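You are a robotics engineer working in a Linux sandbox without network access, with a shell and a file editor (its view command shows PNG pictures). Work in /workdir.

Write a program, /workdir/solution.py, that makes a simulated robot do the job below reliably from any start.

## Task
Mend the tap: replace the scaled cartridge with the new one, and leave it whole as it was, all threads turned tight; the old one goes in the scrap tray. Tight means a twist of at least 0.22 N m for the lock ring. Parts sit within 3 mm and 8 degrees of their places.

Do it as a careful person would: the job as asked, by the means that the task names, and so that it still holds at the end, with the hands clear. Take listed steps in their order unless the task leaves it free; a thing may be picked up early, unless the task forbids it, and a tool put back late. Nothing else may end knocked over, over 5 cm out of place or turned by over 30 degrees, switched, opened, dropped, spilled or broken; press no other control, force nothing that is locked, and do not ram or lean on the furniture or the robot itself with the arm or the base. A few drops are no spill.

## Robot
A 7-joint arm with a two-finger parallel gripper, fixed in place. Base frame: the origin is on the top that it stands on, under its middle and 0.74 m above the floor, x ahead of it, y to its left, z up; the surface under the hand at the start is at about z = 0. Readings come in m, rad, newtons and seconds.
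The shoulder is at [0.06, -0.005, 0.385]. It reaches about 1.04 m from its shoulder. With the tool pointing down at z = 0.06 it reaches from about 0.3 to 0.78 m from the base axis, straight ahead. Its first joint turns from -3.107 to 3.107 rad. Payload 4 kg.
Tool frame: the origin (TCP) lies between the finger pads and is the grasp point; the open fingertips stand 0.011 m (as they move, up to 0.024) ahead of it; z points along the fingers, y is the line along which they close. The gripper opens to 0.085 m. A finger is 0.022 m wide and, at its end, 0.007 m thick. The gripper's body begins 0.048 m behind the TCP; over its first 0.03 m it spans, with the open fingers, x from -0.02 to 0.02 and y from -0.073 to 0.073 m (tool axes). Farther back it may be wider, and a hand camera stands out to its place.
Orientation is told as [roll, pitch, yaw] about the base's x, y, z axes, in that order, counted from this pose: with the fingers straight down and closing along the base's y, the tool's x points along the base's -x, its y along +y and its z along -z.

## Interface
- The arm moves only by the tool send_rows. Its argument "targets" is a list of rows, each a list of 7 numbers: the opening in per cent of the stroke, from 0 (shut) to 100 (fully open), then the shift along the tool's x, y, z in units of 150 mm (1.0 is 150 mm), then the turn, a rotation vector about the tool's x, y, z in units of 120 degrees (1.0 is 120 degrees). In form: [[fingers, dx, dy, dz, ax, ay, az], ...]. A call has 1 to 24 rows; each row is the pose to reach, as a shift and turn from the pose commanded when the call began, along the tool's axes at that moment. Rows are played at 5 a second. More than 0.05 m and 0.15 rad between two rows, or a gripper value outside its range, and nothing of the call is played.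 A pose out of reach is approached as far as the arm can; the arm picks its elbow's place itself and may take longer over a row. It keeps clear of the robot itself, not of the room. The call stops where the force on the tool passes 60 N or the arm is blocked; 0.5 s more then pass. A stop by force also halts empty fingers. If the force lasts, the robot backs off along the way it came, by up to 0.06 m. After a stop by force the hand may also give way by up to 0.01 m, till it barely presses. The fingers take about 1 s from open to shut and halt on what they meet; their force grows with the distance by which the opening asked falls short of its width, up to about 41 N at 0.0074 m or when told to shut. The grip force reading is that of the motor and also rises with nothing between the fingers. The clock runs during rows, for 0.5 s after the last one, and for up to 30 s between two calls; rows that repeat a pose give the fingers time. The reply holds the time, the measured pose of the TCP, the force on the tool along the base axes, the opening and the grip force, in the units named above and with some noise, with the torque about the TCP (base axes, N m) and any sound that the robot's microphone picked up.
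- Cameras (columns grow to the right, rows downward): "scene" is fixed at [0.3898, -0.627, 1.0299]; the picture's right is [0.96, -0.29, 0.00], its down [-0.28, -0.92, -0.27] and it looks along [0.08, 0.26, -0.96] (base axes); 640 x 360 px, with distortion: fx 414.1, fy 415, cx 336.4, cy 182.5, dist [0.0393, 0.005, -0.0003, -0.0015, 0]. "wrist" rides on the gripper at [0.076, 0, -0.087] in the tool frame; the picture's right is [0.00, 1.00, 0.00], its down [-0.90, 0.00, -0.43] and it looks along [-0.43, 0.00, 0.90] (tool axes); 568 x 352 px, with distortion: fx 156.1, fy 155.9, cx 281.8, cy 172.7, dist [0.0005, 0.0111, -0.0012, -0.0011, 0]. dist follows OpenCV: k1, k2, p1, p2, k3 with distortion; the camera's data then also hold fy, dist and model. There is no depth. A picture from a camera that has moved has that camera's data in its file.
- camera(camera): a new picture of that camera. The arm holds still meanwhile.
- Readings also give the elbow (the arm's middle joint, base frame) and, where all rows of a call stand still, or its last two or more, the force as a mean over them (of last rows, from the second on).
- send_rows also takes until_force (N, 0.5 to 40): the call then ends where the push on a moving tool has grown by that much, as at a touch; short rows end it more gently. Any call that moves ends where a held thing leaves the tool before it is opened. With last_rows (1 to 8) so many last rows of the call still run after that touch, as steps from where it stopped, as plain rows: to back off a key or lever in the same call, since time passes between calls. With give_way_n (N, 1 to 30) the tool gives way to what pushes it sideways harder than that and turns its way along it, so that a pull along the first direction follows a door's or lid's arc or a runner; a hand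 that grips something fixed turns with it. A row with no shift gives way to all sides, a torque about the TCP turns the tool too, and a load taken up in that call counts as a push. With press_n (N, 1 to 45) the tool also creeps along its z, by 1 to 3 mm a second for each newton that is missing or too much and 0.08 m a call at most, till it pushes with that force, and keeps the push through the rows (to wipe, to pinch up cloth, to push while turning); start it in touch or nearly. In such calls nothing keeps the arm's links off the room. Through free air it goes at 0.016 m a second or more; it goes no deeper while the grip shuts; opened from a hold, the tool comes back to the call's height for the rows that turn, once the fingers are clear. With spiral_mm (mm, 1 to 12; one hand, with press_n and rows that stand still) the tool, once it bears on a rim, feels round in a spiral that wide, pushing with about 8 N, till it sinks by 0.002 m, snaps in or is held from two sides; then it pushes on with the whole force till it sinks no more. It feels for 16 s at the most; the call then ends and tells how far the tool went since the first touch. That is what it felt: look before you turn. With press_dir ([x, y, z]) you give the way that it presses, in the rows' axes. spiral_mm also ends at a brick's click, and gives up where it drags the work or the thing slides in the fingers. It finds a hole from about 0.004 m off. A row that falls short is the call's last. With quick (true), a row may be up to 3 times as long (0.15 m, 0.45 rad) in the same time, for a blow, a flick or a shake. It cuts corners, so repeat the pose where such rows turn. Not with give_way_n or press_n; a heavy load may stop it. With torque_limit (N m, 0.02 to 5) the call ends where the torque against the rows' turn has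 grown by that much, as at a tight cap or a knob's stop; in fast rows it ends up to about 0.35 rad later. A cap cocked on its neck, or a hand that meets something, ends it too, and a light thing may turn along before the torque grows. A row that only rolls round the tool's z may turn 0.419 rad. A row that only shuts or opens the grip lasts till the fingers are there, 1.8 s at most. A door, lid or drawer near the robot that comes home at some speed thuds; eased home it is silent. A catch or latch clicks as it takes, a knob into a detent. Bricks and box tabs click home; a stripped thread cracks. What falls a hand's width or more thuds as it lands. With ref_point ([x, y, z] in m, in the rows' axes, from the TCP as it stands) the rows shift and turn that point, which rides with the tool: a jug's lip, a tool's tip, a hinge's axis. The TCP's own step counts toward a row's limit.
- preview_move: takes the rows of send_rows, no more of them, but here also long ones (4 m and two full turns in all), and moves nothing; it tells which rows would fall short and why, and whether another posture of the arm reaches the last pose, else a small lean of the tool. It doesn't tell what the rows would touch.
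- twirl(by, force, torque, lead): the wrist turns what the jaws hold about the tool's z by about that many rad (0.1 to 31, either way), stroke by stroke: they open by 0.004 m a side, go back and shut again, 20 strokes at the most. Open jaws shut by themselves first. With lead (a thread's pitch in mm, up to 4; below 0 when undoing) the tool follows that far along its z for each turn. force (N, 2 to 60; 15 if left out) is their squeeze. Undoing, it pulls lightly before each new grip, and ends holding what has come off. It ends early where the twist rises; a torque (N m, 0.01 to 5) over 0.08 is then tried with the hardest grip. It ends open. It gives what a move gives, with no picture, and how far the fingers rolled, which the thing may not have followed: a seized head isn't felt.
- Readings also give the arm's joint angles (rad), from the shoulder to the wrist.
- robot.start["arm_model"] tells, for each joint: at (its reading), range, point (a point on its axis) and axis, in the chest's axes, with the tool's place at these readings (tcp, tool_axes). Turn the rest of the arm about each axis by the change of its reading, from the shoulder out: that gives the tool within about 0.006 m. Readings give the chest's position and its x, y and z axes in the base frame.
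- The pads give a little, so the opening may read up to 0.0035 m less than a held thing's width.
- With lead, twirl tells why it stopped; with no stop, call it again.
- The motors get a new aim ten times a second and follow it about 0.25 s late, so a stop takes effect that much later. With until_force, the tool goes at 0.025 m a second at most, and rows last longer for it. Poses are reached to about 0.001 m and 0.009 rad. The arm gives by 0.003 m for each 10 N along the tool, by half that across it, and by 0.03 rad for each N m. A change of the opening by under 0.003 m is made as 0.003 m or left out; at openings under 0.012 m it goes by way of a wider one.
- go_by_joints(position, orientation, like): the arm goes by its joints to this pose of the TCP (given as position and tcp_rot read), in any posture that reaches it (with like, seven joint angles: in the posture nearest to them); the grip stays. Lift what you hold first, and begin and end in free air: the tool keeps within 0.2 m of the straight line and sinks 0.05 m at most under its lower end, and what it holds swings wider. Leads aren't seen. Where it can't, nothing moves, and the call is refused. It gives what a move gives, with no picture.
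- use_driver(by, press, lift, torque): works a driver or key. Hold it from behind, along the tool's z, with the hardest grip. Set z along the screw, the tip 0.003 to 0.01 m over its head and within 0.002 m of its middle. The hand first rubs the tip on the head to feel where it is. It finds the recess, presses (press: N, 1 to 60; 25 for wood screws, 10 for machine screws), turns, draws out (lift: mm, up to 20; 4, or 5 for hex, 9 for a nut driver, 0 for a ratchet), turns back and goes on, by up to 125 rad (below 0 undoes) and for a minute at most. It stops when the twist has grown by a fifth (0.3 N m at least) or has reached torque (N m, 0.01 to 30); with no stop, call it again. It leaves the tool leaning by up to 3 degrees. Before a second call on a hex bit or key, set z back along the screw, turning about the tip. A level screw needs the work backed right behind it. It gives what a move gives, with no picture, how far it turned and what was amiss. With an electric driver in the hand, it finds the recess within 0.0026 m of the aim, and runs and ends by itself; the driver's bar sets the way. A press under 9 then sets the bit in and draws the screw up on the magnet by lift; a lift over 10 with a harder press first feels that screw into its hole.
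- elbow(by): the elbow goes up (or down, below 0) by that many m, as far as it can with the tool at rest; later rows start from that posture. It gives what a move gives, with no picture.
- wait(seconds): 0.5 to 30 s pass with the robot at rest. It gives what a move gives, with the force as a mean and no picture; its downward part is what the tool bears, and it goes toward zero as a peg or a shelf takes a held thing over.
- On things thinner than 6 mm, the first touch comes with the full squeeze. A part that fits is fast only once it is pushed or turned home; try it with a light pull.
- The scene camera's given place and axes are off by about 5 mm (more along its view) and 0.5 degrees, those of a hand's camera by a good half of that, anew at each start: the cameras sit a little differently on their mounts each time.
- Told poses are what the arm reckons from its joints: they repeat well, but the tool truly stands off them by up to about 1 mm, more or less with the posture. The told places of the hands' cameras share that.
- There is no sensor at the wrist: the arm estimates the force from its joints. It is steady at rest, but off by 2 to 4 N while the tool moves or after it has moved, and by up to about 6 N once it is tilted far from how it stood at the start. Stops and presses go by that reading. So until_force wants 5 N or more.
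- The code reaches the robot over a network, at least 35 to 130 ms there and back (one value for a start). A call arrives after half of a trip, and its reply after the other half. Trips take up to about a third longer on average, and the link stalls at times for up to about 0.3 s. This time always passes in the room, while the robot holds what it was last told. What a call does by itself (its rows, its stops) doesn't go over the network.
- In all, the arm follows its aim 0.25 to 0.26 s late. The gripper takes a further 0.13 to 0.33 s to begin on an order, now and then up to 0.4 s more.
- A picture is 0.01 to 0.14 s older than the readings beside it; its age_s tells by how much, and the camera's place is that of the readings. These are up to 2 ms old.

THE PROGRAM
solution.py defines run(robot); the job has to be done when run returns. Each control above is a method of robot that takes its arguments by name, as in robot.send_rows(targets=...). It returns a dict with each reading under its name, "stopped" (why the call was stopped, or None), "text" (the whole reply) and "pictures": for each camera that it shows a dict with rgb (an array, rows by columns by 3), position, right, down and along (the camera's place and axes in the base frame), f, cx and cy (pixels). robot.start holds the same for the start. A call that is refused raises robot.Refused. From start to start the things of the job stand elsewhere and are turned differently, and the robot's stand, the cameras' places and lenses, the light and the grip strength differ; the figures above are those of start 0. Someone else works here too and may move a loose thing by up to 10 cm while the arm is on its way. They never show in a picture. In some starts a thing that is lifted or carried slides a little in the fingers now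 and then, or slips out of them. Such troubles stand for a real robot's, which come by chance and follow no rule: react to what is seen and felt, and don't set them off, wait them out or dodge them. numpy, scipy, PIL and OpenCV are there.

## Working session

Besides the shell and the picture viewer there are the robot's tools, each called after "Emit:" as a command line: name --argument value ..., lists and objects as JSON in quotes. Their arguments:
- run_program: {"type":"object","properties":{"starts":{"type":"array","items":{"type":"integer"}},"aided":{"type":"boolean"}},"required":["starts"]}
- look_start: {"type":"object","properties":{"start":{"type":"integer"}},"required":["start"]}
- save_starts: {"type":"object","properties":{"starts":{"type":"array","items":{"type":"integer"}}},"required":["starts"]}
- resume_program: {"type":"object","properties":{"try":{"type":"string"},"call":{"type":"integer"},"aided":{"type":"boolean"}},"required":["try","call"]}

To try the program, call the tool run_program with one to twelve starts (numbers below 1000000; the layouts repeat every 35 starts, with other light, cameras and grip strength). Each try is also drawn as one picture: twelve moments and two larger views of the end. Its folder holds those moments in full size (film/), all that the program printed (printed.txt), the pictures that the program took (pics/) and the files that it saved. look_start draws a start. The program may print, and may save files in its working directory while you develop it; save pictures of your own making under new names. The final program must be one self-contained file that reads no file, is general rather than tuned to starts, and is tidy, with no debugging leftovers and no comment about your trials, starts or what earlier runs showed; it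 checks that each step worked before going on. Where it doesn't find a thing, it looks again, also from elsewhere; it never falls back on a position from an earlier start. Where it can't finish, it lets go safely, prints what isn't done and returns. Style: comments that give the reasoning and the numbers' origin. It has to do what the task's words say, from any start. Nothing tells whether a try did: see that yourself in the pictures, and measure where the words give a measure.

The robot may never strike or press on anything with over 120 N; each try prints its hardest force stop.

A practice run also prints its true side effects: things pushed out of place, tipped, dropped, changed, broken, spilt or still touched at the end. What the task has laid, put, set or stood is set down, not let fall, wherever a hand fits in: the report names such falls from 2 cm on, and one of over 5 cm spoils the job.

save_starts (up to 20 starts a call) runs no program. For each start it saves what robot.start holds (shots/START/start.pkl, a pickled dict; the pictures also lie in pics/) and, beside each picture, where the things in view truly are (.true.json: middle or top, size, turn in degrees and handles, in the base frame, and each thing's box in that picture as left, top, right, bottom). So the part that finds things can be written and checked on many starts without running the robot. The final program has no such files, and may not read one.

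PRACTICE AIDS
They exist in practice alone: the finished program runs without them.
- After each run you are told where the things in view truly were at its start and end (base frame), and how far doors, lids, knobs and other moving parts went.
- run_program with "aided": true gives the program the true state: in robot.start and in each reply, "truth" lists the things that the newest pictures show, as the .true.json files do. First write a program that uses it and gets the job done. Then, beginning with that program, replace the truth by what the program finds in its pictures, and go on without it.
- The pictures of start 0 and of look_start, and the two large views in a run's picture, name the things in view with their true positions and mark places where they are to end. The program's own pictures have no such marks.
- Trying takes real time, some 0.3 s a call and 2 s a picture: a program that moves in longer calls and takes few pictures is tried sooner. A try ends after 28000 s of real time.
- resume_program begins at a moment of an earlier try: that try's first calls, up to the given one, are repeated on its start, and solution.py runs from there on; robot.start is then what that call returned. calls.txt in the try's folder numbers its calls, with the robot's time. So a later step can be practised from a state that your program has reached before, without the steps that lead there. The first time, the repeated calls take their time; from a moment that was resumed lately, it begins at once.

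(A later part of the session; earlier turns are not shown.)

```bash
cd /workdir; python3 dev/sum3.py runs/032_start* | cut -c1-110 | head -190
```

```text
== 1
330 #26 INJECT scaled cart 0.027 [0.064, -0.532, 0.221] 0.0
347 #30 insp scaled s0.64 t3 | true [0.063, -0.535, 0.157] t0 e2
415 #37 INJECT new cart 0.064 [0.117, -0.722, 0.185] 0.0
461 #47 insp new s0.79 t0 | true [0.117, -0.73, 0.043] t0 e2
783 #66 <the shroud slipped>
831 #76 insp shroud s0.63 t2 | true [-0.221, -0.297, 0.022] t0 e1
974 #88 END cpu 59
== 12
135 #22 INJECT shroud 0.112 [-0.035, -0.528, 0.249] 0.0
180 #32 insp shroud s0.73 t2 | true [-0.164, -0.534, 0.022] t0 e1
356 #35 INJECT scaled cart 0.071 [0.022, -0.543, 0.258] 0.0
372 #39 insp scaled s0.7 t6 | true [0.024, -0.548, 0.176] t6 e2
372 #39 pick_up scaled cart w0.034 l0.1 r-0.0 wi-0.74 room 0.013
399 #39 park scaled cart [-0.196 -0.229 0.059] l0.0 wi0.82 room 0.056
436 #43 insp scaled s0.63 t0 | true [-0.197, -0.232, 0.043] t0 e2
764 #98 <the scaled cart does not stay where it is seen>
826 #108 insp scaled s0.66 t0 | true [-0.197, -0.232, 0.043] t0 e1
1152 #163 <the scaled cart does not stay where it is seen>
1215 #173 insp scaled s0.65 t0 | true [-0.197, -0.232, 0.043] t0 e1
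1538 #228 <the scaled cart does not stay where it is seen>
1601 #238 insp scaled s0.65 t1 | true [-0.197, -0.232, 0.043] t0 e1
1918 #293 <the scaled cart does not stay where it is seen>
1980 #303 insp scaled s0.66 t0 | true [-0.197, -0.232, 0.043] t0 e1
2304 #358 <the scaled cart does not stay where it is seen>
2366 #368 insp scaled s0.63 t1 | true [-0.197, -0.232, 0.043] t0 e1
2693 #423 <the scaled cart does not stay where it is seen>
2757 #433 insp scaled s0.61 t2 | true [-0.197, -0.232, 0.043] t0 e1
3086 #488 <the scaled cart does not stay where it is seen>
3086 #488 <put the scaled cart in the tray; put the new cart in; screw the lock ring tight; snap the shroud on
3097 #488 END cpu 499
== 13
322 #26 INJECT scaled cart 0.25 [0.212, -0.713, 0.257] 0.0
366 #36 insp scaled s0.68 t1 | true [0.174, -0.697, 0.043] t0 e2
620 #91 <the scaled cart does not stay where it is seen>
670 #101 insp scaled s0.69 t1 | true [0.174, -0.697, 0.043] t0 e2
929 #156 <the scaled cart does not stay where it is seen>
979 #166 insp scaled s0.71 t0 | true [0.174, -0.697, 0.043] t0 e2
1233 #221 <the scaled cart does not stay where it is seen>
1282 #231 insp scaled s0.69 t0 | true [0.174, -0.697, 0.043] t0 e2
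1538 #286 <the scaled cart does not stay where it is seen>
1587 #296 insp scaled s0.69 t0 | true [0.174, -0.697, 0.043] t0 e2
1838 #351 <the scaled cart does not stay where it is seen>
1887 #361 insp scaled s0.71 t0 | true [0.174, -0.697, 0.043] t0 e2
2138 #416 <the scaled cart does not stay where it is seen>
2186 #426 insp scaled s0.7 t1 | true [0.174, -0.697, 0.043] t0 e3
2437 #481 <the scaled cart does not stay where it is seen>
2437 #481 <put the scaled cart in the tray; put the new cart in; screw the lock ring tight; snap the shroud on
2448 #481 END cpu 500
== 14
116 #19 INJECT lever 0.265 [0.085, -0.363, 0.251] 0.0
167 #29 insp lever s0.7 t171 | true [0.107, -0.5, 0.016] t170 e2
167 #29 pick_up lever w0.047 l-0.45 r-0.14 wi1.07 room 0.011
193 #29 park lever [-0.053 -0.354 0.036] l1.2 wi1.88 room 0.168
236 #33 insp lever s0.3 t106 | true [-0.029, -0.39, 0.027] t88 e48
291 #43 insp lever s0.66 t89 | true [-0.029, -0.39, 0.027] t88 e2
291 #43 pick_up lever w0.047 l-0.12 r0.0 wi1.81 room 0.008
316 #43 park lever [0.066 -0.354 0.026] l1.2 wi1.55 room 0.06
317 #43 INJECT lever 0.173 [-0.002, -0.359, 0.259] 0.0
368 #53 insp lever s0.68 t2 | true [0.062, -0.437, 0.024] t0 e2
1040 #102 END cpu 82
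== 15
153 #22 INJECT shroud 0.174 [-0.077, -0.414, 0.228] 0.0
213 #32 insp shroud s0.67 t179 | true [-0.098, -0.5, 0.022] t180 e1
213 #32 pick_up shroud w0.056 l-0.39 r-0.03 wi-0.21 room 0.021
239 #32 park shroud [-0.265 -0.199 0.041] l1.2 wi1.03 room 0.076
250 #32 !short [-0.267, -0.199, 0.255]
250 #32 go failed [-0.265 -0.199 0.059] [-0.267 -0.199 0.255] [-3.061, 0.81, 0.463, 2.231, -1.319, 1.524, 3.06
250 #32 <the arm was stopped on its way>
250 #32 park shroud [-0.265 -0.199 0.041] l1.2 wi1.03 room 0.076
268 #32 !short [-0.267, -0.200, 0.256]
268 #32 go failed [-0.265 -0.199 0.059] [-0.267 -0.200 0.256] [-3.058, 0.81, 0.468, 2.229, -1.319, 1.531, 3.06
268 #32 <the arm was stopped on its way>
268 #32 park shroud [-0.265 -0.199 0.041] l1.2 wi1.03 room 0.076
285 #32 !short [-0.268, -0.199, 0.256]
285 #32 go failed [-0.265 -0.199 0.059] [-0.268 -0.199 0.256] [-3.056, 0.812, 0.468, 2.224, -1.316, 1.534, 3.0
285 #32 <the arm was stopped on its way>
285 #32 park shroud [-0.265 -0.199 0.041] l1.2 wi1.03 room 0.076
303 #32 !short [-0.268, -0.199, 0.256]
303 #32 go failed [-0.265 -0.199 0.059] [-0.268 -0.199 0.256] [-3.054, 0.803, 0.466, 2.225, -1.316, 1.52, 3.05
303 #32 <the arm was stopped on its way>
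303 #32 park shroud [-0.265 -0.199 0.041] l1.2 wi1.03 room 0.076
321 #32 !short [-0.267, -0.200, 0.257]
321 #32 go failed [-0.265 -0.199 0.059] [-0.267 -0.200 0.257] [-3.058, 0.812, 0.469, 2.234, -1.323, 1.534, 3.0
321 #32 <the arm was stopped on its way>
321 #32 park shroud [-0.265 -0.199 0.041] l1.2 wi1.03 room 0.076
338 #32 !short [-0.267, -0.200, 0.256]
338 #32 go failed [-0.265 -0.199 0.059] [-0.267 -0.200 0.256] [-3.056, 0.805, 0.466, 2.232, -1.319, 1.524, 3.0
338 #32 <the arm was stopped on its way>
338 #32 park shroud [-0.265 -0.199 0.041] l1.2 wi1.03 room 0.076
356 #32 !short [-0.268, -0.199, 0.256]
356 #32 go failed [-0.265 -0.199 0.059] [-0.268 -0.199 0.256] [-3.054, 0.813, 0.471, 2.218, -1.312, 1.538, 3.0
356 #32 <the arm was stopped on its way>
356 #32 <take the shroud off; take the lock ring off; put the scaled cart in the tray; put the new cart in; sc
356 #32 park shroud [-0.265 -0.199 0.041] l1.2 wi1.03 room 0.076
374 #32 !short [-0.268, -0.199, 0.256]
374 #32 go failed [-0.265 -0.199 0.059] [-0.268 -0.199 0.256] [-3.065, 0.81, 0.461, 2.232, -1.321, 1.525, 3.06
376 #32 !short [-0.269, -0.200, 0.248]
378 #32 !heard: thud, thud
379 #32 !heard: thud
379 #32 END cpu 32
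== 18
317 #25 INJECT lock ring 0.175 [0.389, -0.347, 0.249] 0.0
364 #35 insp lock s0.81 t3 | true [0.351, -0.333, 0.065] t0 e1
364 #35 pick_up lock ring w0.048 l-0.08 r0.02 wi-0.48 room 0.010
387 #35 park lock ring [0.543 -0.412 0.035] l-0.13 wi-0.08 room 0.052
387 #35 INJECT lock ring 0.102 [0.476, -0.390, 0.143] 0.0
437 #45 insp lock s0.82 t167 | true [0.383, -0.36, 0.022] t165 e1
437 #45 pick_up lock ring w0.048 l0.03 r0.0 wi-0.35 room 0.010
459 #45 park lock ring [0.583 -0.386 0.035] l0.26 wi-0.93 room 0.048
485 #49 insp lock s0.78 t179 | true [0.584, -0.39, 0.017] t180 e2
485 #49 pick_up lock ring w0.048 l-0.39 r-0.02 wi-1.42 room 0.041
512 #49 park lock ring [-0.056 -0.364 0.037] l1.2 wi1.88 room 0.01
566 #53 insp lock s0.68 t91 | true [-0.037, -0.36, 0.033] t90 e2
566 #53 pick_up lock ring w0.048 l-0.41 r-0.0 wi-1.3 room 0.020
590 #53 park lock ring [-0.056 -0.414 0.027] l1.18 wi1.85 room 0.019
634 #57 insp lock s0.77 t175 | true [-0.044, -0.415, 0.017] t180 e2
634 #57 pick_up lock ring w0.048 l-0.31 r0.0 wi0.09 room 0.019
658 #57 park lock ring [-0.056 -0.364 0.037] l1.2 wi1.88 room 0.011
706 #61 insp lock s0.66 t91 | true [-0.04, -0.367, 0.033] t90 e2
706 #61 pick_up lock ring w0.048 l1.07 r0.0 wi1.89 room 0.028
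737 #61 park lock ring [0.323 -0.413 0.034] l-0.52 wi-0.56 room 0.016
781 #65 insp lock s0.71 t178 | true [0.322, -0.406, 0.017] t180 e2
781 #65 pick_up lock ring w0.048 l-0.04 r0.0 wi0.01 room 0.018
806 #65 park lock ring [0.543 -0.412 0.036] l0.0 wi-0.08 room 0.049
829 #69 insp lock s0.78 t177 | true [0.543, -0.413, 0.017] t180 e1
829 #69 <the lock ring will not stand>
880 #79 insp lock s0.77 t178 | true [0.543, -0.413, 0.017] t180 e2
880 #79 pick_up lock ring w0.048 l-0.38 r0.02 wi-1.7 room 0.018
905 #79 park lock ring [-0.056 -0.364 0.036] l1.2 wi1.88 room 0.011
958 #83 insp lock s0.69 t90 | true [-0.038, -0.365, 0.033] t90 e1
958 #83 pick_up lock ring w0.048 l-0.0 r0.38 wi-1.28 room 0.019
978 #83 park lock ring [0.343 -0.412 0.031] l1.2 wi1.76 room 0.008
1026 #87 insp lock s0.72 t170 | true [0.35, -0.407, 0.017] t180 e1
1026 #87 pick_up lock ring w0.048 l-0.23 r-0.07 wi0.73 room 0.011
1050 #87 park lock ring [-0.056 -0.364 0.037] l1.2 wi1.88 room 0.011
1099 #91 insp lock s0.68 t91 | true [-0.041, -0.361, 0.033] t90 e2
1099 #91 pick_up lock ring w0.048 l0.42 r-0.0 wi1.78 room 0.019
1129 #91 park lock ring [0.563 -0.411 0.039] l-0.52 wi1.48 room 0.035
1158 #95 insp lock s0.8 t179 | true [0.563, -0.414, 0.017] t180 e1
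1158 #95 pick_up lock ring w0.048 l-0.38 r-0.0 wi1.74 room 0.041
1180 #95 park lock ring [-0.056 -0.414 0.037] l1.2 wi1.85 room 0.019
1222 #99 insp lock s0.68 t90 | true [-0.038, -0.416, 0.033] t90 e2
1222 #99 pick_up lock ring w0.048 l-0.39 r-0.0 wi-1.31 room 0.013
1245 #99 park lock ring [-0.056 -0.414 0.027] l1.18 wi1.85 room 0.019
1289 #103 insp lock s0.75 t176 | true [-0.045, -0.415, 0.017] t180 e2
1289 #103 <the lock ring will not stand>
1338 #113 insp lock s0.74 t176 | true [-0.045, -0.415, 0.017] t180 e2
1338 #113 pick_up lock ring w0.048 l-0.45 r-0.0 wi0.87 room 0.003
1360 #113 park lock ring [-0.056 -0.414 0.039] l1.09 wi1.85 room 0.019
1400 #117 insp lock s0.66 t91 | true [-0.04, -0.415, 0.033] t90 e2
1400 #117 pick_up lock ring w0.048 l1.07 r0.0 wi1.85 room 0.017
1428 #117 park lock ring [0.323 -0.413 0.034] l-0.52 wi-0.56 room 0.016
1470 #121 insp lock s0.77 t177 | true [0.322, -0.405, 0.017] t180 e1
1470 #121 pick_up lock ring w0.048 l-0.44 r-0.02 wi-0.78 room 0.008
1494 #121 park lock ring [-0.056 -0.364 0.036] l1.2 wi1.88 room 0.011
1546 #125 insp lock s0.66 t91 | true [-0.038, -0.367, 0.033] t90 e2
1546 #125 pick_up lock ring w0.048 l-0.41 r0.0 wi-1.3 room 0.024
1569 #125 park lock ring [-0.056 -0.414 0.027] l1.18 wi1.85 room 0.019
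1614 #129 insp lock s0.77 t175 | true [-0.044, -0.414, 0.017] t180 e1
1614 #129 pick_up lock ring w0.048 l0.03 r-0.07 wi-0.56 room 0.040
1636 #129 park lock ring [0.543 -0.412 0.035] l-0.0 wi-0.08 room 0.049
1662 #133 insp lock s0.79 t177 | true [0.544, -0.416, 0.017] t180 e2
1662 #133 pick_up lock ring w0.048 l-0.34 r0.0 wi1.19 room 0.033
1687 #133 park lock ring [-0.056 -0.364 0.037] l1.2 wi1.88 room 0.011
1736 #137 insp lock s0.69 t90 | true [-0.04, -0.368, 0.033] t90 e2
1736 #137 <the lock ring will not stand>
1787 #147 insp lock s0.72 t91 | true [-0.04, -0.368, 0.033] t90 e2
1787 #147 pick_up lock ring w0.048 l-0.24 r0.0 wi1.83 room 0.019
1809 #147 park lock ring [0.563 -0.411 0.045] l-0.3 wi1.48 room 0.046
1837 #151 insp lock s0.74 t89 | true [0.557, -0.42, 0.033] t90 e1
1837 #151 pick_up lock ring w0.048 l0.01 r0.38 wi1.48 room 0.028
1860 #151 park lock ring [0.343 -0.412 0.031] l1.2 wi1.76 room 0.008
1901 #155 insp lock s0.84 t1 | true [0.349, -0.408, 0.017] t0 e2
2464 #197 END cpu 233
== 19
145 #22 INJECT shroud 0.185 [0.390, -0.392, 0.249] 0.0
196 #32 insp shroud s0.69 t1 | true [0.337, -0.366, 0.07] t0 e0
196 #32 pick_up shroud w0.056 l-0.0 r0.02 wi-0.03 room 0.016
217 #32 park shroud [0.473 -0.426 0.039] l0.0 wi-0.01 room 0.049
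217 #32 INJECT shroud 0.037 [0.403, -0.399, 0.146] 0.0
262 #42 insp shroud s0.66 t1 | true [0.398, -0.399, 0.022] t0 e0
868 #75 END cpu 42
== 3
126 #22 INJECT shroud 0.033 [0.008, -0.517, 0.208] 0.012
143 #26 insp shroud s0.58 t5 | true [0.009, -0.517, 0.16] t0 e3
170 #28 INJECT shroud 0.043 [0.008, -0.516, 0.220] 0.0
187 #32 insp shroud s0.59 t6 | true [0.009, -0.518, 0.16] t0 e2
793 #68 END cpu 42
== 7
```

```bash
cd /workdir && ls dev dev/src runs | head -120 && wc -l dev/src/*
```

```text
dev:
aid1.py
build.py
cal.pkl
db.py
debug_tail.py
dims.py
e1.py
e10.py
e11.py
e12.py
e13.py
e2.py
e3.py
e4.py
e5.py
e6.py
e7.py
e8.py
e9.py
ed.py
gather.py
layouts.pkl
lib.py
mkcal.py
off.py
p1.py
p2.py
p3.py
p4.py
p5.py
p6.py
q1.py
samples.py
solution_aided_old.py
solution_v1_final.py
src
src_v1
sum1.py
sum2.py
sum3.py
view.py
x_lean.py
x_lean2.py
xlib.py

dev/src:
00_head.py
10_arm.py
20_view.py
21_coarse.py
22_edges.py
23_shapes.py
24_rig.py
30_bench.py
35_lie.py
40_hand.py
50_job.py

runs:
002_start1
004_start19
005_start19
006_start19
007_start19
008_start19
009_start19
010_start19
011_start19
012_start19
013_start19
014_start19
015_start19
016_start19
017_start19
018_start19
019_start19
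020_start19
021_start0
022_start1
022_start11
022_start12
022_start15
022_start18
022_start2
022_start21
022_start25
022_start3
022_start32
022_start4
022_start6
023_start0
023_start19
024_start1
024_start10
024_start13
024_start14
024_start17
024_start2
024_start22
024_start32
024_start5
024_start7
024_start8
024_start9
025_start100
025_start101
025_start102
025_start103
025_start104
025_start105
025_start106
025_start107
025_start108
025_start109
025_start110
025_start111
026_start0
027_start0
027_start1
    98 dev/src/00_head.py
   150 dev/src/10_arm.py
   101 dev/src/20_view.py
    74 dev/src/21_coarse.py
    62 dev/src/22_edges.py
   222 dev/src/23_shapes.py
   100 dev/src/24_rig.py
   216 dev/src/30_bench.py
    93 dev/src/35_lie.py
   392 dev/src/40_hand.py
   435 dev/src/50_job.py
  1943 total
```

```bash
cd /workdir && cat dev/src/00_head* dev/src/10_arm*
```

```text
"""Mend the mixer tap: take off lever, shroud and lock ring, swap the cartridge, build it up again.

Units are m, rad and N, in the base frame unless said otherwise. The kit's sizes and colours were
measured in calibrated pictures; where its things stand is found anew each time.
"""
from copy import copy
from dataclasses import dataclass, field
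from functools import cache, cached_property

import cv2
import numpy as np
from scipy import ndimage
from scipy.optimize import least_squares
from scipy.spatial.transform import Rotation

UP = np.array([0.0, 0.0, 1.0])
FINGERS_DOWN = np.diag([-1.0, 1.0, -1.0])
STROKE = 0.085

BOARD_Z = 0.009
BOARD_HALF = np.array([0.4196, 0.1497])
BOARD_EDGES = [(BOARD_HALF, 0.0083)]
TRAY_HALF = np.array([0.056, 0.066])
TRAY_FLOOR = 0.013

# The tap's own axes start on its column; the spout and the lever's handle point along -x.
PLINTH_X = -0.03
PLINTH_HALF = np.array([0.1198, 0.0848])
PLINTH_TOP = 0.0537
PLINTH_EDGES = [(PLINTH_HALF, BOARD_Z), (PLINTH_HALF, 0.0173), (PLINTH_HALF - 0.010, PLINTH_TOP)]
BORE_FLOOR, BODY_TOP, NECK_TOP = 0.1225, 0.145, 0.1575
DOTS = (-0.008, 0.005)      # the red dot on the lever's hub; the blue one mirrors it in y
HUB_Z = 0.2025              # the hub's top, with the lever on the tap


class Trouble(Exception):
    """A step has not worked and cannot be made good."""


def wrap(angle):
    """The same angle within -pi..pi."""
    return (angle + np.pi) % (2 * np.pi) - np.pi


def heading(angle):
    return np.array([np.cos(angle), np.sin(angle)])


def direction(vector):
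    return np.arctan2(vector[1], vector[0])


def spin(yaw):
    """Rotation about the vertical."""
    return Rotation.from_euler("z", yaw).as_matrix()


def tipped(angle):
    """Rotation about y, which tips z towards x."""
    return Rotation.from_euler("y", angle).as_matrix()


def at(xy, z):
    return np.array([xy[0], xy[1], z], float)


def apart(a, b):
    """Level distance."""
    return np.hypot(a[0] - b[0], a[1] - b[1])


def attitude(yaw, lean=0.0, roll=0.0):
    """Tool axes: fingers down, leaned about the closing line towards the camera's side; `roll` slopes that line.

    The camera then stands on the side opposite to heading(yaw)."""
    return Rotation.from_euler("ZXY", [yaw, roll, lean]).as_matrix() @ FINGERS_DOWN


def yaw_of(R):
    return np.arctan2(-R[0, 1], R[1, 1])


def lean_of(R):
    return np.arctan2(R[2, 0], -R[2, 2])


def roll_of(R):
    return np.arcsin(np.clip(R[2, 1], -1, 1))


def around(count):
    """So many angles, evenly round the circle."""
    return wrap(np.arange(count) * 2 * np.pi / count)


def finger_lead(opening):
    """How far the fingertips stand ahead of the TCP: 0.011 open, 0.024 shut, on an arc between."""
    return np.sqrt(0.0575 ** 2 - (opening / 2 - 0.0055) ** 2) - 0.033


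TRAVEL_Z = 0.26     # from this height any part in the hand passes over the tap
SWING_Z = 0.33      # and from this one in a move by the joints, which may sink by 0.05
FAR_LEAN = 0.65     # leaned farther, the hand may pass the forearm's line, where the wrist flips over


class Arm:
    """Moves the tool in base coordinates and keeps the latest readings."""

    ROW_STEP, ROW_TURN = 0.04, 0.13     # just inside a row's limits of 0.05 m and 0.15 rad
    ROWS = 24                           # so a call turns less than half a turn, as its rows must

    def __init__(self, robot):
        self.robot = robot
        self.sounds = []
        self._note(robot.start)
        self.resync()
        self.fingers = 100.0
        # The second joint is as high as the chest, and within 6 mm of the first joint's axis.
        self.shoulder = robot.start["chest position"] + at(robot.start["arm_model"]["point"][0], 0)

    def _note(self, reply):
        self.reply = reply
        self.p = np.array(reply["position"], float)
        self.R = Rotation.from_euler("xyz", reply["tcp_rot"]).as_matrix() @ FINGERS_DOWN
        self.opening = reply["opening"]
        self.sounds += [line[7:] for line in reply["text"].splitlines() if line.startswith("heard: ")]

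    def resync(self):
        """Take the measured pose as the commanded one, which the robot does not tell."""
        self.aim_p, self.aim_R = self.p.copy(), self.R.copy()

    def bearing(self, xy):
        return direction(xy[:2] - self.shoulder[:2])

    def radius(self, xy):
        return apart(xy, self.shoulder)

    def nearest(self, xy):
        """The place nearest to this one that the camera can be brought over."""
        return self.shoulder[:2] + np.clip(self.radius(xy), 0.3, 0.78) * heading(self.bearing(xy))

    def winding(self, p, R):
        """The last joint's angle, roughly, in this pose: 0 with the camera away from the base."""
        return wrap(yaw_of(R) - self.bearing(p) - np.pi)

    def wound(self, xy, winding=0.0, lean=0.0):
        """The tool's axes for this winding at this place."""
        return attitude(self.bearing(xy) + np.pi + winding, lean)

    def ease(self, p, R):
        """0 in the arm's best posture, less towards its limits and -inf beyond; it adds to room in m.

        The wrist lies 0.31 behind the TCP and gets from 0.27 to 0.715 from the shoulder; the last
        joint has about 2.5 rad to spare each way. The pose must be reached from travelling height too."""
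        wrist, top = p - 0.3096 * R[:, 2] - self.shoulder, SWING_Z if lean_of(R) > FAR_LEAN else TRAVEL_Z
        near, far = np.hypot(*wrist[:2]), max(np.linalg.norm(wrist), np.linalg.norm(wrist + (top - p[2]) * UP))
        winding = abs(self.winding(p, R))
        if near < 0.285 or far > 0.708 or winding > 2.5:
            return -np.inf
        # Leaned far at such a winding, the arm drops its elbow to spare the wrist.
        low_elbow = lean_of(R) > FAR_LEAN and 0.35 < winding < 1.15
        return -0.03 * low_elbow - 0.002 * winding ** 2 - 0.04 * abs(lean_of(R)) - 0.2 * max(0.35 - near, far - 0.69, 0)

    def play(self, poses, **options):
        """Run through (position, axes) poses; False if a call stopped or fell short."""
        for first in range(0, len(poses), self.ROWS):
            part = poses[first:first + self.ROWS]
            rows = [[self.fingers, *(self.aim_R.T @ (p - self.aim_p) / 0.15),
                     *(Rotation.from_matrix(self.aim_R.T @ R).as_rotvec() / np.radians(120))] for p, R in part]
            self._note(self.robot.send_rows(targets=np.array(rows, float).tolist(), **options))
            if self.reply["stopped"] or "out of reach" in self.reply["text"]:
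                self.resync()
                return False
            self.aim_p, self.aim_R = part[-1]
        return True

    def line(self, p=None, R=None, step=ROW_STEP, turn=ROW_TURN, rest=0, **options):
        """Go straight to a pose, then stand still for `rest` rows."""
        p = self.aim_p if p is None else np.asarray(p, float)
        R = self.aim_R if R is None else R
        twist = Rotation.from_matrix(R @ self.aim_R.T).as_rotvec()
        n = max(1, int(np.ceil(max(np.linalg.norm(p - self.aim_p) / step, np.linalg.norm(twist) / turn))))
        poses = [(self.aim_p + (p - self.aim_p) * s, Rotation.from_rotvec(twist * s).as_matrix() @ self.aim_R)
                 for s in np.arange(1, n + 1) / n]
        return self.play(poses + poses[-1:] * rest, **options)

    def rise(self, by, **options):
        return self.line(self.aim_p + by * UP, **options)

    def route(self, p0, p1, R):
        """Poses on an arc round the base, turning to R the way that keeps the last joint off its ends."""
        joint = self.reply["joint angles"][6]
        winding = joint + wrap(self.winding(p0, self.R) - joint)
        start = np.array([self.radius(p0), self.bearing(p0), p0[2], winding, lean_of(self.R), roll_of(self.R)])
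        change = [self.radius(p1), self.bearing(p1), p1[2], self.winding(p1, R), lean_of(R), roll_of(R)] - start
        length = np.linalg.norm(change[:3] * [1, max(self.radius(p0), self.radius(p1)), 1])
        n = max(1, int(np.ceil(max(length / self.ROW_STEP, abs(change[[1, 3, 4, 5]]).sum() / self.ROW_TURN))))
        return [(at(self.shoulder[:2] + radius * heading(bearing), z), attitude(bearing + np.pi + winding, *slopes))
                for radius, bearing, z, winding, *slopes in start + np.outer(np.arange(1, n + 1) / n, change)]

    @property
    def contorted(self):
        """Whether rows from here could wind the wrist up: leaned far, flipped over, or with the elbow out aside."""
        _, _, swivel, _, twist, bend, _ = self.reply["joint angles"]
        return lean_of(self.R) > FAR_LEAN or (bend < 0 and abs(twist) > 0.5) or abs(swivel) > 1.3

    def straighten(self):
        """Rise, and go by the joints to the usual posture: half way out, elbow up, wrist bent down."""
        self.line(at(self.p, max(self.p[2], SWING_Z)))
        if self.p[2] < SWING_Z - 0.03:
            return False
        bearing = float(self.bearing(self.p))
        p = at(self.shoulder[:2] + 0.48 * heading(bearing), SWING_Z)
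        before = self.reply["joint angles"]  #D
        self._note(self.robot.go_by_joints(position=p.tolist(), orientation=[0.0, 0.0, wrap(bearing + np.pi)],
                                           like=[bearing, 0.5, 0.0, 1.5, 0.0, 1.2, 0.0]))
        say('swing', np.round(before, 1), np.round(self.reply["joint angles"], 1))  #D
        self.resync()
        return not self.reply["stopped"]

    def settle(self, p, R, point=np.zeros(3), within=0.0003, tries=6):
        """Trim the aim till `point` (tool axes) is where the pose (p, R) would have it.

        The joints stick within about 0.5 mm, so only part of the error is added each time."""
        goal = p + R @ point
        for _ in range(tries):
            error = goal - (self.p + self.R @ point)
            tilt = Rotation.from_matrix(R @ self.R.T).as_rotvec()
            if np.hypot(*error[:2]) < within and abs(error[2]) < 2.5 * within and np.linalg.norm(tilt) < 0.009:
                break
            turned = Rotation.from_rotvec(0.4 * tilt).as_matrix() @ self.aim_R
            self.line(self.aim_p + 0.6 * error + (self.aim_R - turned) @ point, turned)

    def feel(self, depth, force, step=0.001):
        """Go down till the push has grown by `force`; False if nothing was met within `depth`.

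        A stop takes 0.25 s to act, in which rows of 1 mm add about 4 N."""
        return not self.rise(-depth, step=step, until_force=force)

    @property
    def twist(self):
        """The torque (N m) against a clockwise turn, as the mean of its reading and of how far the arm gives."""
        lag = Rotation.from_matrix(self.R @ self.aim_R.T).as_rotvec()[2]
        return (lag / 0.03 + self.reply["moment"][2]) / 2

    def open_to(self, width):
        self.fingers = float(np.clip(100 * width / STROKE, 0, 100))
        self.line(rest=2)
```

```bash
cd /workdir && cat dev/src/40_hand*
```

```text
SEEN = 0.5          # a part scores 0.55 to 0.95 in a search, other things stay below
FITS = 0.4          # of a part's edges 0.5 and more are found where it is, 0.36 at most elsewhere
LIES_THERE = 0.48   # from four sides a part scores 0.52 to 0.85, other things mostly below 0.45
ALL_TURNS = around(720)
UPRIGHT = [0.003, 0.003, 0.003, 1e-4, 1e-4, 1e-4]   # slack of a fit that only shifts the part


def pick(options, score, what):
    """The option that scores best; none may be out of reach."""
    scores = [score(*option) for option in options]
    if max(scores) == -np.inf:
        raise Trouble(f"the hand cannot get at {what}")
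    return options[int(np.argmax(scores))]


class Hand:
    """Goes about the bench, looks, takes parts up and stands them down."""

    def __init__(self, robot, bench):
        self.robot, self.bench, self.arm = robot, bench, Arm(robot)
        self.rig = Rig(View(robot.start["pictures"]["wrist"]), self.arm.p, self.arm.R)
        self.hold = None
        self.outlooks, self.untouched = [], []      # the overview's poses, and its first pictures
        self.tried = []                             # grips that were tried on fallen parts

    def look(self):
        return self.rig.apply(View(self.robot.camera(camera="wrist")["pictures"]["wrist"]), self.arm.opening)

    def comfort(self, p, R, balls, blocks, enough=0.025, least=0.0):
        """How well a pose suits: the arm's ease, less what the room round the hand lacks of `enough`."""
        ease = self.arm.ease(p, R)
        clear = room(p, R, balls, blocks) if ease > -np.inf else np.zeros(1)
        return ease - np.sum(np.maximum(enough - clear, 0)) if clear.min() > least else -np.inf

    def go(self, p, R):
        """Up, across and down to this pose."""
        arm = self.arm
        arm.resync()
        arrived = not arm.contorted or arm.straighten()
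        if lean_of(R) > FAR_LEAN:       # it leans last, or the wrist might have to come too near the shoulder
            mild = max((attitude(yaw_of(R), lean) for lean in (0.0, 0.3, 0.6)), key=lambda axes: arm.ease(p, axes))
            arrived = arrived and self.cross(at(p, self.ceiling(R)), mild) and arm.line(R=R)
        else:
            arrived = arrived and self.cross(p, R)
        arrived = arrived and arm.line(p, R)
        if lean_of(R) > FAR_LEAN: say('leaned', np.round(arm.reply["joint angles"], 1), arm.reply["elbow"])  #D
        self.check_hold()
        if not arrived and np.linalg.norm(arm.p - p) > 0.005:
            say('go failed', p, arm.p, arm.reply["joint angles"])  #D
            raise Trouble("the arm was stopped on its way")

    def ceiling(self, R):
        """A height at which the hand and its load pass over the tap, as they stand and with these axes."""
        if not self.hold:
            return TRAVEL_Z
        hang = max(np.max(-self.hold.hull @ axes[2]) for axes in (self.arm.R, R))
        return max(TRAVEL_Z, self.bench.tap_top() + 0.02 + hang)

    def cross(self, p, R):
        """Bring the tool over this pose, at the lowest height that clears everything."""
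        arm = self.arm
        level, ceiling = max(arm.p[2], p[2]), self.ceiling(R)
        if self.bench.tap is not None:
            balls, blocks = hand_balls(arm.opening, self.hold), self.bench.obstacles()
            while level < ceiling and any(room(*pose, balls, blocks).min() < 0.016
                                          for pose in arm.route(at(arm.p, level), at(p, level), R)):
                level = min(level + 0.02, ceiling)
        if level > arm.p[2] + 0.002 and not arm.line(at(arm.p, level)):
            return False
        # A hand that starts higher than it need be sinks on the way, where the arm reaches farther.
        return arm.play(arm.route(at(arm.p, level), at(p, min(level, max(p[2], ceiling))), R))

    def check_hold(self):
        """Raise if the part is no longer in the fingers; it is then believed to stand under them."""
        if self.hold and abs(self.arm.opening - self.hold.width) > 0.004:
            part = self.hold.part
            self.forget_hold()
            part.foot[2], part.axes = part.seat if part.on_tap else self.bench.ground(part.foot), spin(part.yaw)
            raise Trouble(f"the {part.name} slipped out of the fingers")

    def forget_hold(self):
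        part, arm = self.hold.part, self.arm
        part.foot, part.axes = arm.p + arm.R @ self.hold.foot, arm.R @ self.hold.axes
        part.on_tap = apart(part.foot, self.bench.tap) < 0.012
        self.hold = None

    def grip(self, part, width, within=0.004):
        """Shut the fingers on the part; their opening tells whether it is between them."""
        arm = self.arm
        arm.open_to(0.0)
        say('grip', part.name, arm.opening, arm.reply["grasp_force"])  #D
        if abs(arm.opening - width) > within:
            arm.open_to(width + 0.016)
            raise Trouble(f"the fingers missed the {part.name}")

    def take_hold(self, part):
        """Note how the gripped part lies in the hand; the fingers have drawn it to their middle."""
        arm = self.arm
        foot = (part.foot - arm.p) @ arm.R - [0, (part.middle - arm.p) @ arm.R[:, 1], 0]
        self.hold, part.foot, part.on_tap = Hold(part, foot, arm.R.T @ part.axes, arm.opening), None, False

    def lift(self, height, step):
        """Lift the held part straight up till its foot is at this height."""
        arm = self.arm
        arm.rise(max(height - (arm.p + arm.R @ self.hold.foot)[2], 0), step=step, rest=1)
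        self.check_hold()

    def let_go(self):
        """Open, and draw the fingers back till their tips are clear of the part."""
        arm, hold = self.arm, self.hold
        self.forget_hold()
        arm.open_to(max(hold.part.wide, hold.width + 0.016))
        arm.resync()
        arm.line(arm.p - (0.033 - hold.hull[:, 2].min()) * arm.R[:, 2], step=0.015)

    def close_in(self, p, R):
        """Bring the open fingers down round a part, feeling for anything in their way."""
        arm = self.arm
        if not arm.line(p, R, step=0.004, until_force=10) and not arm.line(p, R, step=0.002, until_force=7):
            raise Trouble("the fingers met something on their way down")
        arm.settle(p, R)

    def overhead(self, xy, z, R):
        """The TCP at the height z that puts the camera straight over xy."""
        return at(xy[:2] - (R @ self.rig.place)[:2], z)

    def outlook(self, place, z, aside=np.zeros(2)):
        """A pose to see a place from straight over it or this far aside, with the TCP at the height z or
        as little above as will do."""
        arm, balls, blocks = self.arm, hand_balls(self.arm.opening, self.hold), self.bench.obstacles()

        def score(p, R):
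            way = place - p - R @ self.rig.place
            in_view = way @ R @ self.rig.axes[2] > np.cos(0.7) * np.linalg.norm(way)
            turn = abs(arm.winding(p, R) - arm.winding(arm.p, arm.R)) if aside.any() else 0.0
            return self.comfort(p, R, balls, blocks, least=0.012) - 0.2 * p[2] - 0.002 * turn if in_view else -np.inf

        axes = [arm.wound(place, winding, lean) for winding in around(12) for lean in (0.0, 0.3)]
        spots = [(arm.nearest(place[:2] + share * aside), min(z + more, 0.3))
                 for more, share in ((0.0, 1), (0.04, 1), (0.08, 1), (0.12, 0.5), (0.18, 0))]
        return pick([(self.overhead(*spot, R), R) for R in axes for spot in spots], score, "a place to look from")

    def look_down(self, place, z, aside=np.zeros(2)):
        self.go(*self.outlook(place, z, aside))
        return self.look()

    def scan(self, near, finder, what):
        """Look along the board, first near the given place, till finder(view) gives something."""
        others = sorted((self.bench.spot(along, 0) for along in (-0.28, 0.0, 0.28)), key=lambda xy: apart(xy, near))
        for aside in (np.zeros(2), 0.1 * heading(0.0), 0.1 * heading(2.1), 0.1 * heading(4.2)):
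            for xy in [near] + others:
                found = finder(self.look_down(at(xy, BOARD_Z), TRAVEL_Z, aside))
                if found is not None:
                    return found
        raise Trouble(f"{what} is nowhere to be seen")

    def overview(self):
        """Pictures of the whole board, each time from the same poses so that they can be compared."""
        self.arm.open_to(STROKE)
        if not self.outlooks:
            spots = [(-0.3, -0.08), (-0.05, -0.08), (0.2, -0.08), (0.3, 0.08), (0.05, 0.08), (-0.2, 0.08)]
            self.outlooks = [self.outlook(at(self.bench.spot(*spot), BOARD_Z), TRAVEL_Z) for spot in spots]
        views = []
        for pose in self.outlooks:
            self.go(*pose)
            views.append(self.look())
        self.untouched = self.untouched or views
        return views

    def inspect(self, part, near, half=0.024):
        """Look closely at a place, from three sides and from above, and note the part's pose if it lies there."""
        z, sides = min(near[2] + 0.095, TRAVEL_Z), self.arm.bearing(near) + np.array([-2.1, 0.0, 2.1])
        self.arm.open_to(STROKE)
        views = [self.look_down(near, z, 0.07 * heading(side)) for side in sides] + [self.look_down(near, z)]
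        score, foot, axes = how_it_lies(part, views, near, half, self.bench.blocks(but=part))
        say('inspect', part.name, near, half, 'score', round(score, 2), 'middle', foot + axes @ [-0.032 * bool(part.handle), 0, part.height / 2], 'tilt', round(np.degrees(np.arccos(axes[2, 2]))))  #D
        if score > LIES_THERE:
            part.foot, part.axes, part.on_tap = foot, axes, apart(foot, self.bench.tap) < 0.004
        return score > LIES_THERE

    def locate(self, part):
        """Find a part wherever and however it lies; on the tap first, if it was last seen about there."""
        bench = self.bench
        over_tap = at(bench.tap, bench.tap_top(but=part) - 0.005 if part.handle else NECK_TOP + 0.018)
        was_at_tap = part.foot is not None and apart(part.foot, bench.tap) < 0.06
        if was_at_tap and self.inspect(part, over_tap, 0.036):
            return
        likely = likely_places(part, self.overview(), self.untouched, bench)
        if any(self.inspect(part, place) for place in likely) or self.inspect(part, over_tap, 0.036):
            return
        raise Trouble(f"the {part.name} is nowhere to be seen")

    def seek(self, part, will_do=lambda part: False):
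        """Find a part, and stand it on the board unless it stands there, rests on the tap or `will_do`."""
        self.locate(part)
        for _ in range(6):
            upright = part.axes[2, 2] > np.cos(0.11)
            if upright and (part.rests or abs(part.foot[2] - BOARD_Z) < 0.003 and not self.bench.in_tray(part)):
                part.axes = spin(part.yaw)
                return
            if will_do(part):
                return
            self.pick_up(part)
            self.park()
            if not self.inspect(part, part.middle):
                self.locate(part)
        raise Trouble(f"the {part.name} will not stand")

    def pick_up(self, part):
        """Take up a part that lies anyhow, with the grip from which it can best be set down."""
        arm, blocks, own = self.arm, self.bench.blocks(but=part), np.array(part.blocks())
        others = np.r_[blocks, own[len(part.shape.drums):]]     # a handle is in the way like anything else

        def start(p, R):
            """From here the fingers come in, their tips clear of the part's body."""
            return p - (0.028 - np.min((part.foot + part.body @ part.axes.T - p) @ R[:, 2])) * R[:, 2]

        def score(p, R, width):
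            snug, wide = hand_balls(width + 0.003), hand_balls(width + 0.016)
            ease = min(arm.ease(p, R), arm.ease(start(p, R), R))
            if ease == -np.inf or min(room(p, R, snug, own).min(), room(p, R, wide, own).min()) < 0:
                return -np.inf
            way_in = [(p + start(p, R)) / 2] + [start(p, R) + z * UP for z in (0.0, 0.03, 0.06, 0.1)]
            clear = np.min([room(p, R, snug, others)] + [room(point, R, wide, others) for point in [p] + way_in], 0)
            if clear.min() < 0.001 or min(room(point, R, wide, own).min() for point in way_in) < 0.001:
                return -np.inf
            merit = Hold(part, (part.foot - p) @ R, R.T @ part.axes, width).setting()[0]
            off_middle = np.linalg.norm(p + (finger_lead(width) - 0.008) * R[:, 2] - part.middle)
            # Poses are known to 2 or 3 mm, so a tight grip is no better than one that needs a second go.
            tight = 3 * max(0.005 - clear[:2].min(), 0) + 25 * max(0.008 - clear[2:].min(), 0)
            # The leaflet mostly stands some 3 cm farther off than its nearest place.
            tight += 8 * max(0.008 - room(p, R, wide, self.bench.leaflets()).min(), 0)
            failed = sum(np.linalg.norm(p - old_p) < 0.025 and np.trace(R.T @ old_R) > 2.7 for old_p, old_R in self.tried)
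            return merit + ease - tight - 0.5 * off_middle - 0.05 * abs(roll_of(R)) - 0.12 * failed

        def freedom(way):
            clear = [room(arm.p + far * way, arm.R, balls, blocks).min() for far in (0.005, 0.01, 0.02, 0.03, 0.045, 0.06)]
            return np.sum(np.minimum(clear, 0.004)) + 0.004 * way[2]

        p, R, width = pick(list(part.grips()), score, f"the {part.name}")
        say('pick_up', part.name, 'width', round(width, 3), 'lean', round(lean_of(R), 2), 'roll', round(R[2, 1], 2), 'winding', round(arm.winding(p, R), 2), 'room', round(room(p, R, hand_balls(width + 0.016), others[2:]).min(), 4))  #D
        self.tried.append((p, R))
        arm.open_to(width + 0.016)
        self.go(start(p, R), R)
        self.close_in(p, R)
        self.grip(part, width, 0.0055)      # a cartridge's lug may add 4 mm
        self.take_hold(part)
        # It may be hooked on the tap, or lie under the spout, so it need not come away straight up.
        balls = hand_balls(width, self.hold)
        way = max((spin(towards) @ tipped(slope) @ UP for slope in (0.0, 0.3, 0.7, 1.3) for towards in around(8)), key=freedom)
        free = arm.line(arm.aim_p + 0.06 * way, step=0.004, until_force=14)
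        say('   away', way, free, np.round(self.hold.setting(), 2))  #D
        self.check_hold()
        if not free:
            self.let_go()
            raise Trouble(f"the {part.name} does not come away")

    def spot_part(self, part, view, half, pitch):
        """Where within `half` of its supposed place the view shows the part standing, or None."""
        R = spin(part.yaw)
        score, foot = part.shape.search([view], at(part.foot, self.bench.ground(part.foot)), R, square_grid(half, pitch))
        foot, _, share = part.shape.fit([view], foot, R, [0.003, 0.003, 1e-4, 1e-4, 1e-4, 1e-4])
        say('spot', part.name, foot, round(score, 2), round(share, 2))  #D
        return foot if score > SEEN and share > FITS else None

    def find(self, part):
        """Find a loose part from close above, wherever it has got to, and give that view."""
        for _ in range(5):
            view = self.look_down(part.foot, part.foot[2] + part.height + 0.04)
            foot = self.spot_part(part, view, 0.03, 0.0015)
            if foot is None:
                self.seek(part)
                continue
            moved, part.foot = apart(foot, part.foot), foot
            if moved < 0.012:
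                if part.pointer:
                    score, yaw = part.pointer([view], foot, np.eye(3), ALL_TURNS)
                    part.axes = spin(yaw)
                    say('pointer', round(score, 2), np.degrees(part.yaw))  #D
                return view
        raise Trouble(f"the {part.name} does not stay where it is seen")

    def fetch(self, part, home):
        """Take a loose part up, if possible with a grip that can also bring it to the foot and yaw `home`."""
        arm, bench = self.arm, self.bench

        def score(twist, lean):
            R, there = attitude(part.yaw + twist, lean), attitude(home[1] + twist, lean)
            onward = max(arm.ease(part.grasp(home[0], there), there), -1.0)
            return self.comfort(part.grasp(part.foot, R), R, hand_balls(part.wide), bench.obstacles(but=part)) + onward

        grips = [(twist, lean) for twist in around(part.sides) for lean in (0.0, 0.15, 0.3, 0.45, 0.6)]
        for _ in range(5):
            arm.open_to(part.wide)
            views = [self.find(part)]
            twist, lean = max(grips, key=lambda grip: score(*grip))
            if score(twist, lean) < -0.9:       # it stands awkwardly, so it is moved first
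                self.pick_up(part)
                self.park()
                continue
            R = attitude(part.yaw + twist, lean)
            say('fetch', part.name, 'twist', np.degrees(twist), 'lean', lean, 'winding', arm.winding(part.foot, R))  #D
            # Someone may move it as the hand comes near, so it is seen again from over it and from round it.
            arm.open_to(part.wide)
            self.go(part.grasp(part.foot + UP * (part.height - part.tips + 0.008), R), R)
            if not self.still_there(part, views):
                continue
            self.close_in(part.grasp(part.foot, R), R)
            if self.still_there(part, views):
                arm.settle(part.grasp(part.foot, R), R)
                self.grip(part, part.width)
                if part.sides == 4:     # a square stem is turned square to the pads
                    part.axes = spin(yaw_of(arm.R) - twist)
                self.take_hold(part)
                self.lift(bench.ground(arm.p) + 0.03, 0.005)
                return
        raise Trouble(f"the {part.name} keeps moving")

    def still_there(self, part, views):
        """Take one more view and refine the part's place with it, unless it shows that the part has moved."""
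        view, R = self.look(), spin(part.yaw)
        score, seen = part.shape.search([view], part.foot, R, square_grid(0.02, 0.001))
        say('again', part.name, round(score, 2), (seen - part.foot) * 1000)  #D
        if score < 0.3 or apart(seen, part.foot) > 0.0035:
            return False
        views.append(view)
        before = part.foot  #D
        part.foot, _, share = part.shape.fit(views, part.foot, R, UPRIGHT)
        say('   joint', (part.foot - before) * 1000, part.foot, round(share, 2))  #D
        return True

    def regard(self, view):
        """See how the part lies in the hand now: it may have slid down, turned, or tipped between the pads."""
        hold, part = self.hold, self.hold.part
        tcp, R, _ = view.hand
        foot, axes = tcp + R @ hold.foot, R @ hold.axes
        score, foot = part.shape.search([view], foot, axes, np.outer(np.arange(-0.012, 0.0025, 0.0005), UP), cost=8.0)
        if part.handle:
            axes = axes @ spin(part.pointer([view], foot, axes, np.arange(-0.4, 0.4, 0.008))[1])
        level = spin(yaw_of(R))
        foot, axes, share = part.shape.fit([view], foot, axes, [0.0004, 1e-4, 0.002, 1e-4, 0.03 if part.pointer else 0.005, 1e-4],
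                                           level, part.tips + 0.008)
        say('regard', part.name, round(score, 2), round(share, 2), 'foot', (foot - tcp - R @ hold.foot) @ level * 1000,  #D
            'turn', np.degrees(Rotation.from_matrix(axes @ (R @ hold.axes).T).as_rotvec() @ level))  #D
        hold.foot, hold.axes = (foot - tcp) @ R, R.T @ axes

    def set_down(self, p, R, sink=0.0):
        """Bring the held part to the ground, due at about this pose, and let go only when it bears on it.

        One that would still `sink` far is pressed on, so that it turns between the pads and lies down."""
        arm, name = self.arm, self.hold.part.name
        self.go(p + 0.018 * UP, R)
        for _ in range(4):      # a stop in free air is the force reading's drift
            touched = arm.feel(0.03, 5.0, 0.0015)
            self.check_hold()
            say('stand', name, touched, round((arm.p[2] - p[2]) * 1000, 1))  #D
            if touched and (arm.p[2] < p[2] + 0.003 or arm.feel(0.003, 5.0)):
                if sink > SINK:
                    arm.feel(sink, 12.0, 0.002)
                    say('   pressed', round((arm.p[2] - p[2]) * 1000, 1), 'of', round(sink * 1000))  #D
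                self.let_go()
                return
        raise Trouble(f"the {name} found no ground")

    def park(self):
        """Set the held part down on a free place of the board, near the tap and easy to take it up from."""
        arm, bench, hold = self.arm, self.bench, self.hold
        balls, blocks = hand_balls(hold.part.wide, hold), bench.obstacles()
        _, lean, height, sink = hold.setting()

        def score(p, R):
            axis = R @ hold.axes[:, 2]
            worth = min(self.comfort(point + 0.002 * UP, R, balls, blocks, 0.05) for point in (p, p - 0.05 * abs(lean) * R[:, 2]))
            if abs(axis[2]) < 0.5:      # from its side it is taken up again with the camera low over its top
                worth += max(self.comfort(p, attitude(direction(-axis), LEANS[0]), balls[:-len(hold.hull)], blocks[2:], 0.05), -0.2)
            return worth - 0.04 * apart(p, bench.tap) - 0.2 * max(abs((p[:2] - bench.board[:2]) @ across) - 0.05, 0)

        across = heading(bench.board[2] + np.pi / 2)
        spots = [bench.spot(along, aside) for along in np.arange(-0.36, 0.37, 0.02) for aside in np.arange(-0.1, 0.11, 0.025)]
        poses = [(at(xy, BOARD_Z + height), attitude(bench.board[2] + turn, lean)) for xy in spots
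                 if 0.34 < arm.radius(xy) < 0.66 and apart(xy, bench.tray) > 0.1 for turn in around(8)]
        p, R = pick(poses, score, "a free place")
        say('park', hold.part.name, p, 'lean', round(lean, 2), 'winding', round(arm.winding(p, R), 2), 'room', round(room(p, R, balls, blocks[2:]).min(), 3))  #D
        self.set_down(p, R, sink)

    def confirm_standing(self, part):
        foot = self.spot_part(part, self.look(), 0.01, 0.001)
        if foot is None:
            raise Trouble(f"the {part.name} is not seen to stand where it was put")
        part.foot, part.axes = foot, spin(part.yaw)
```

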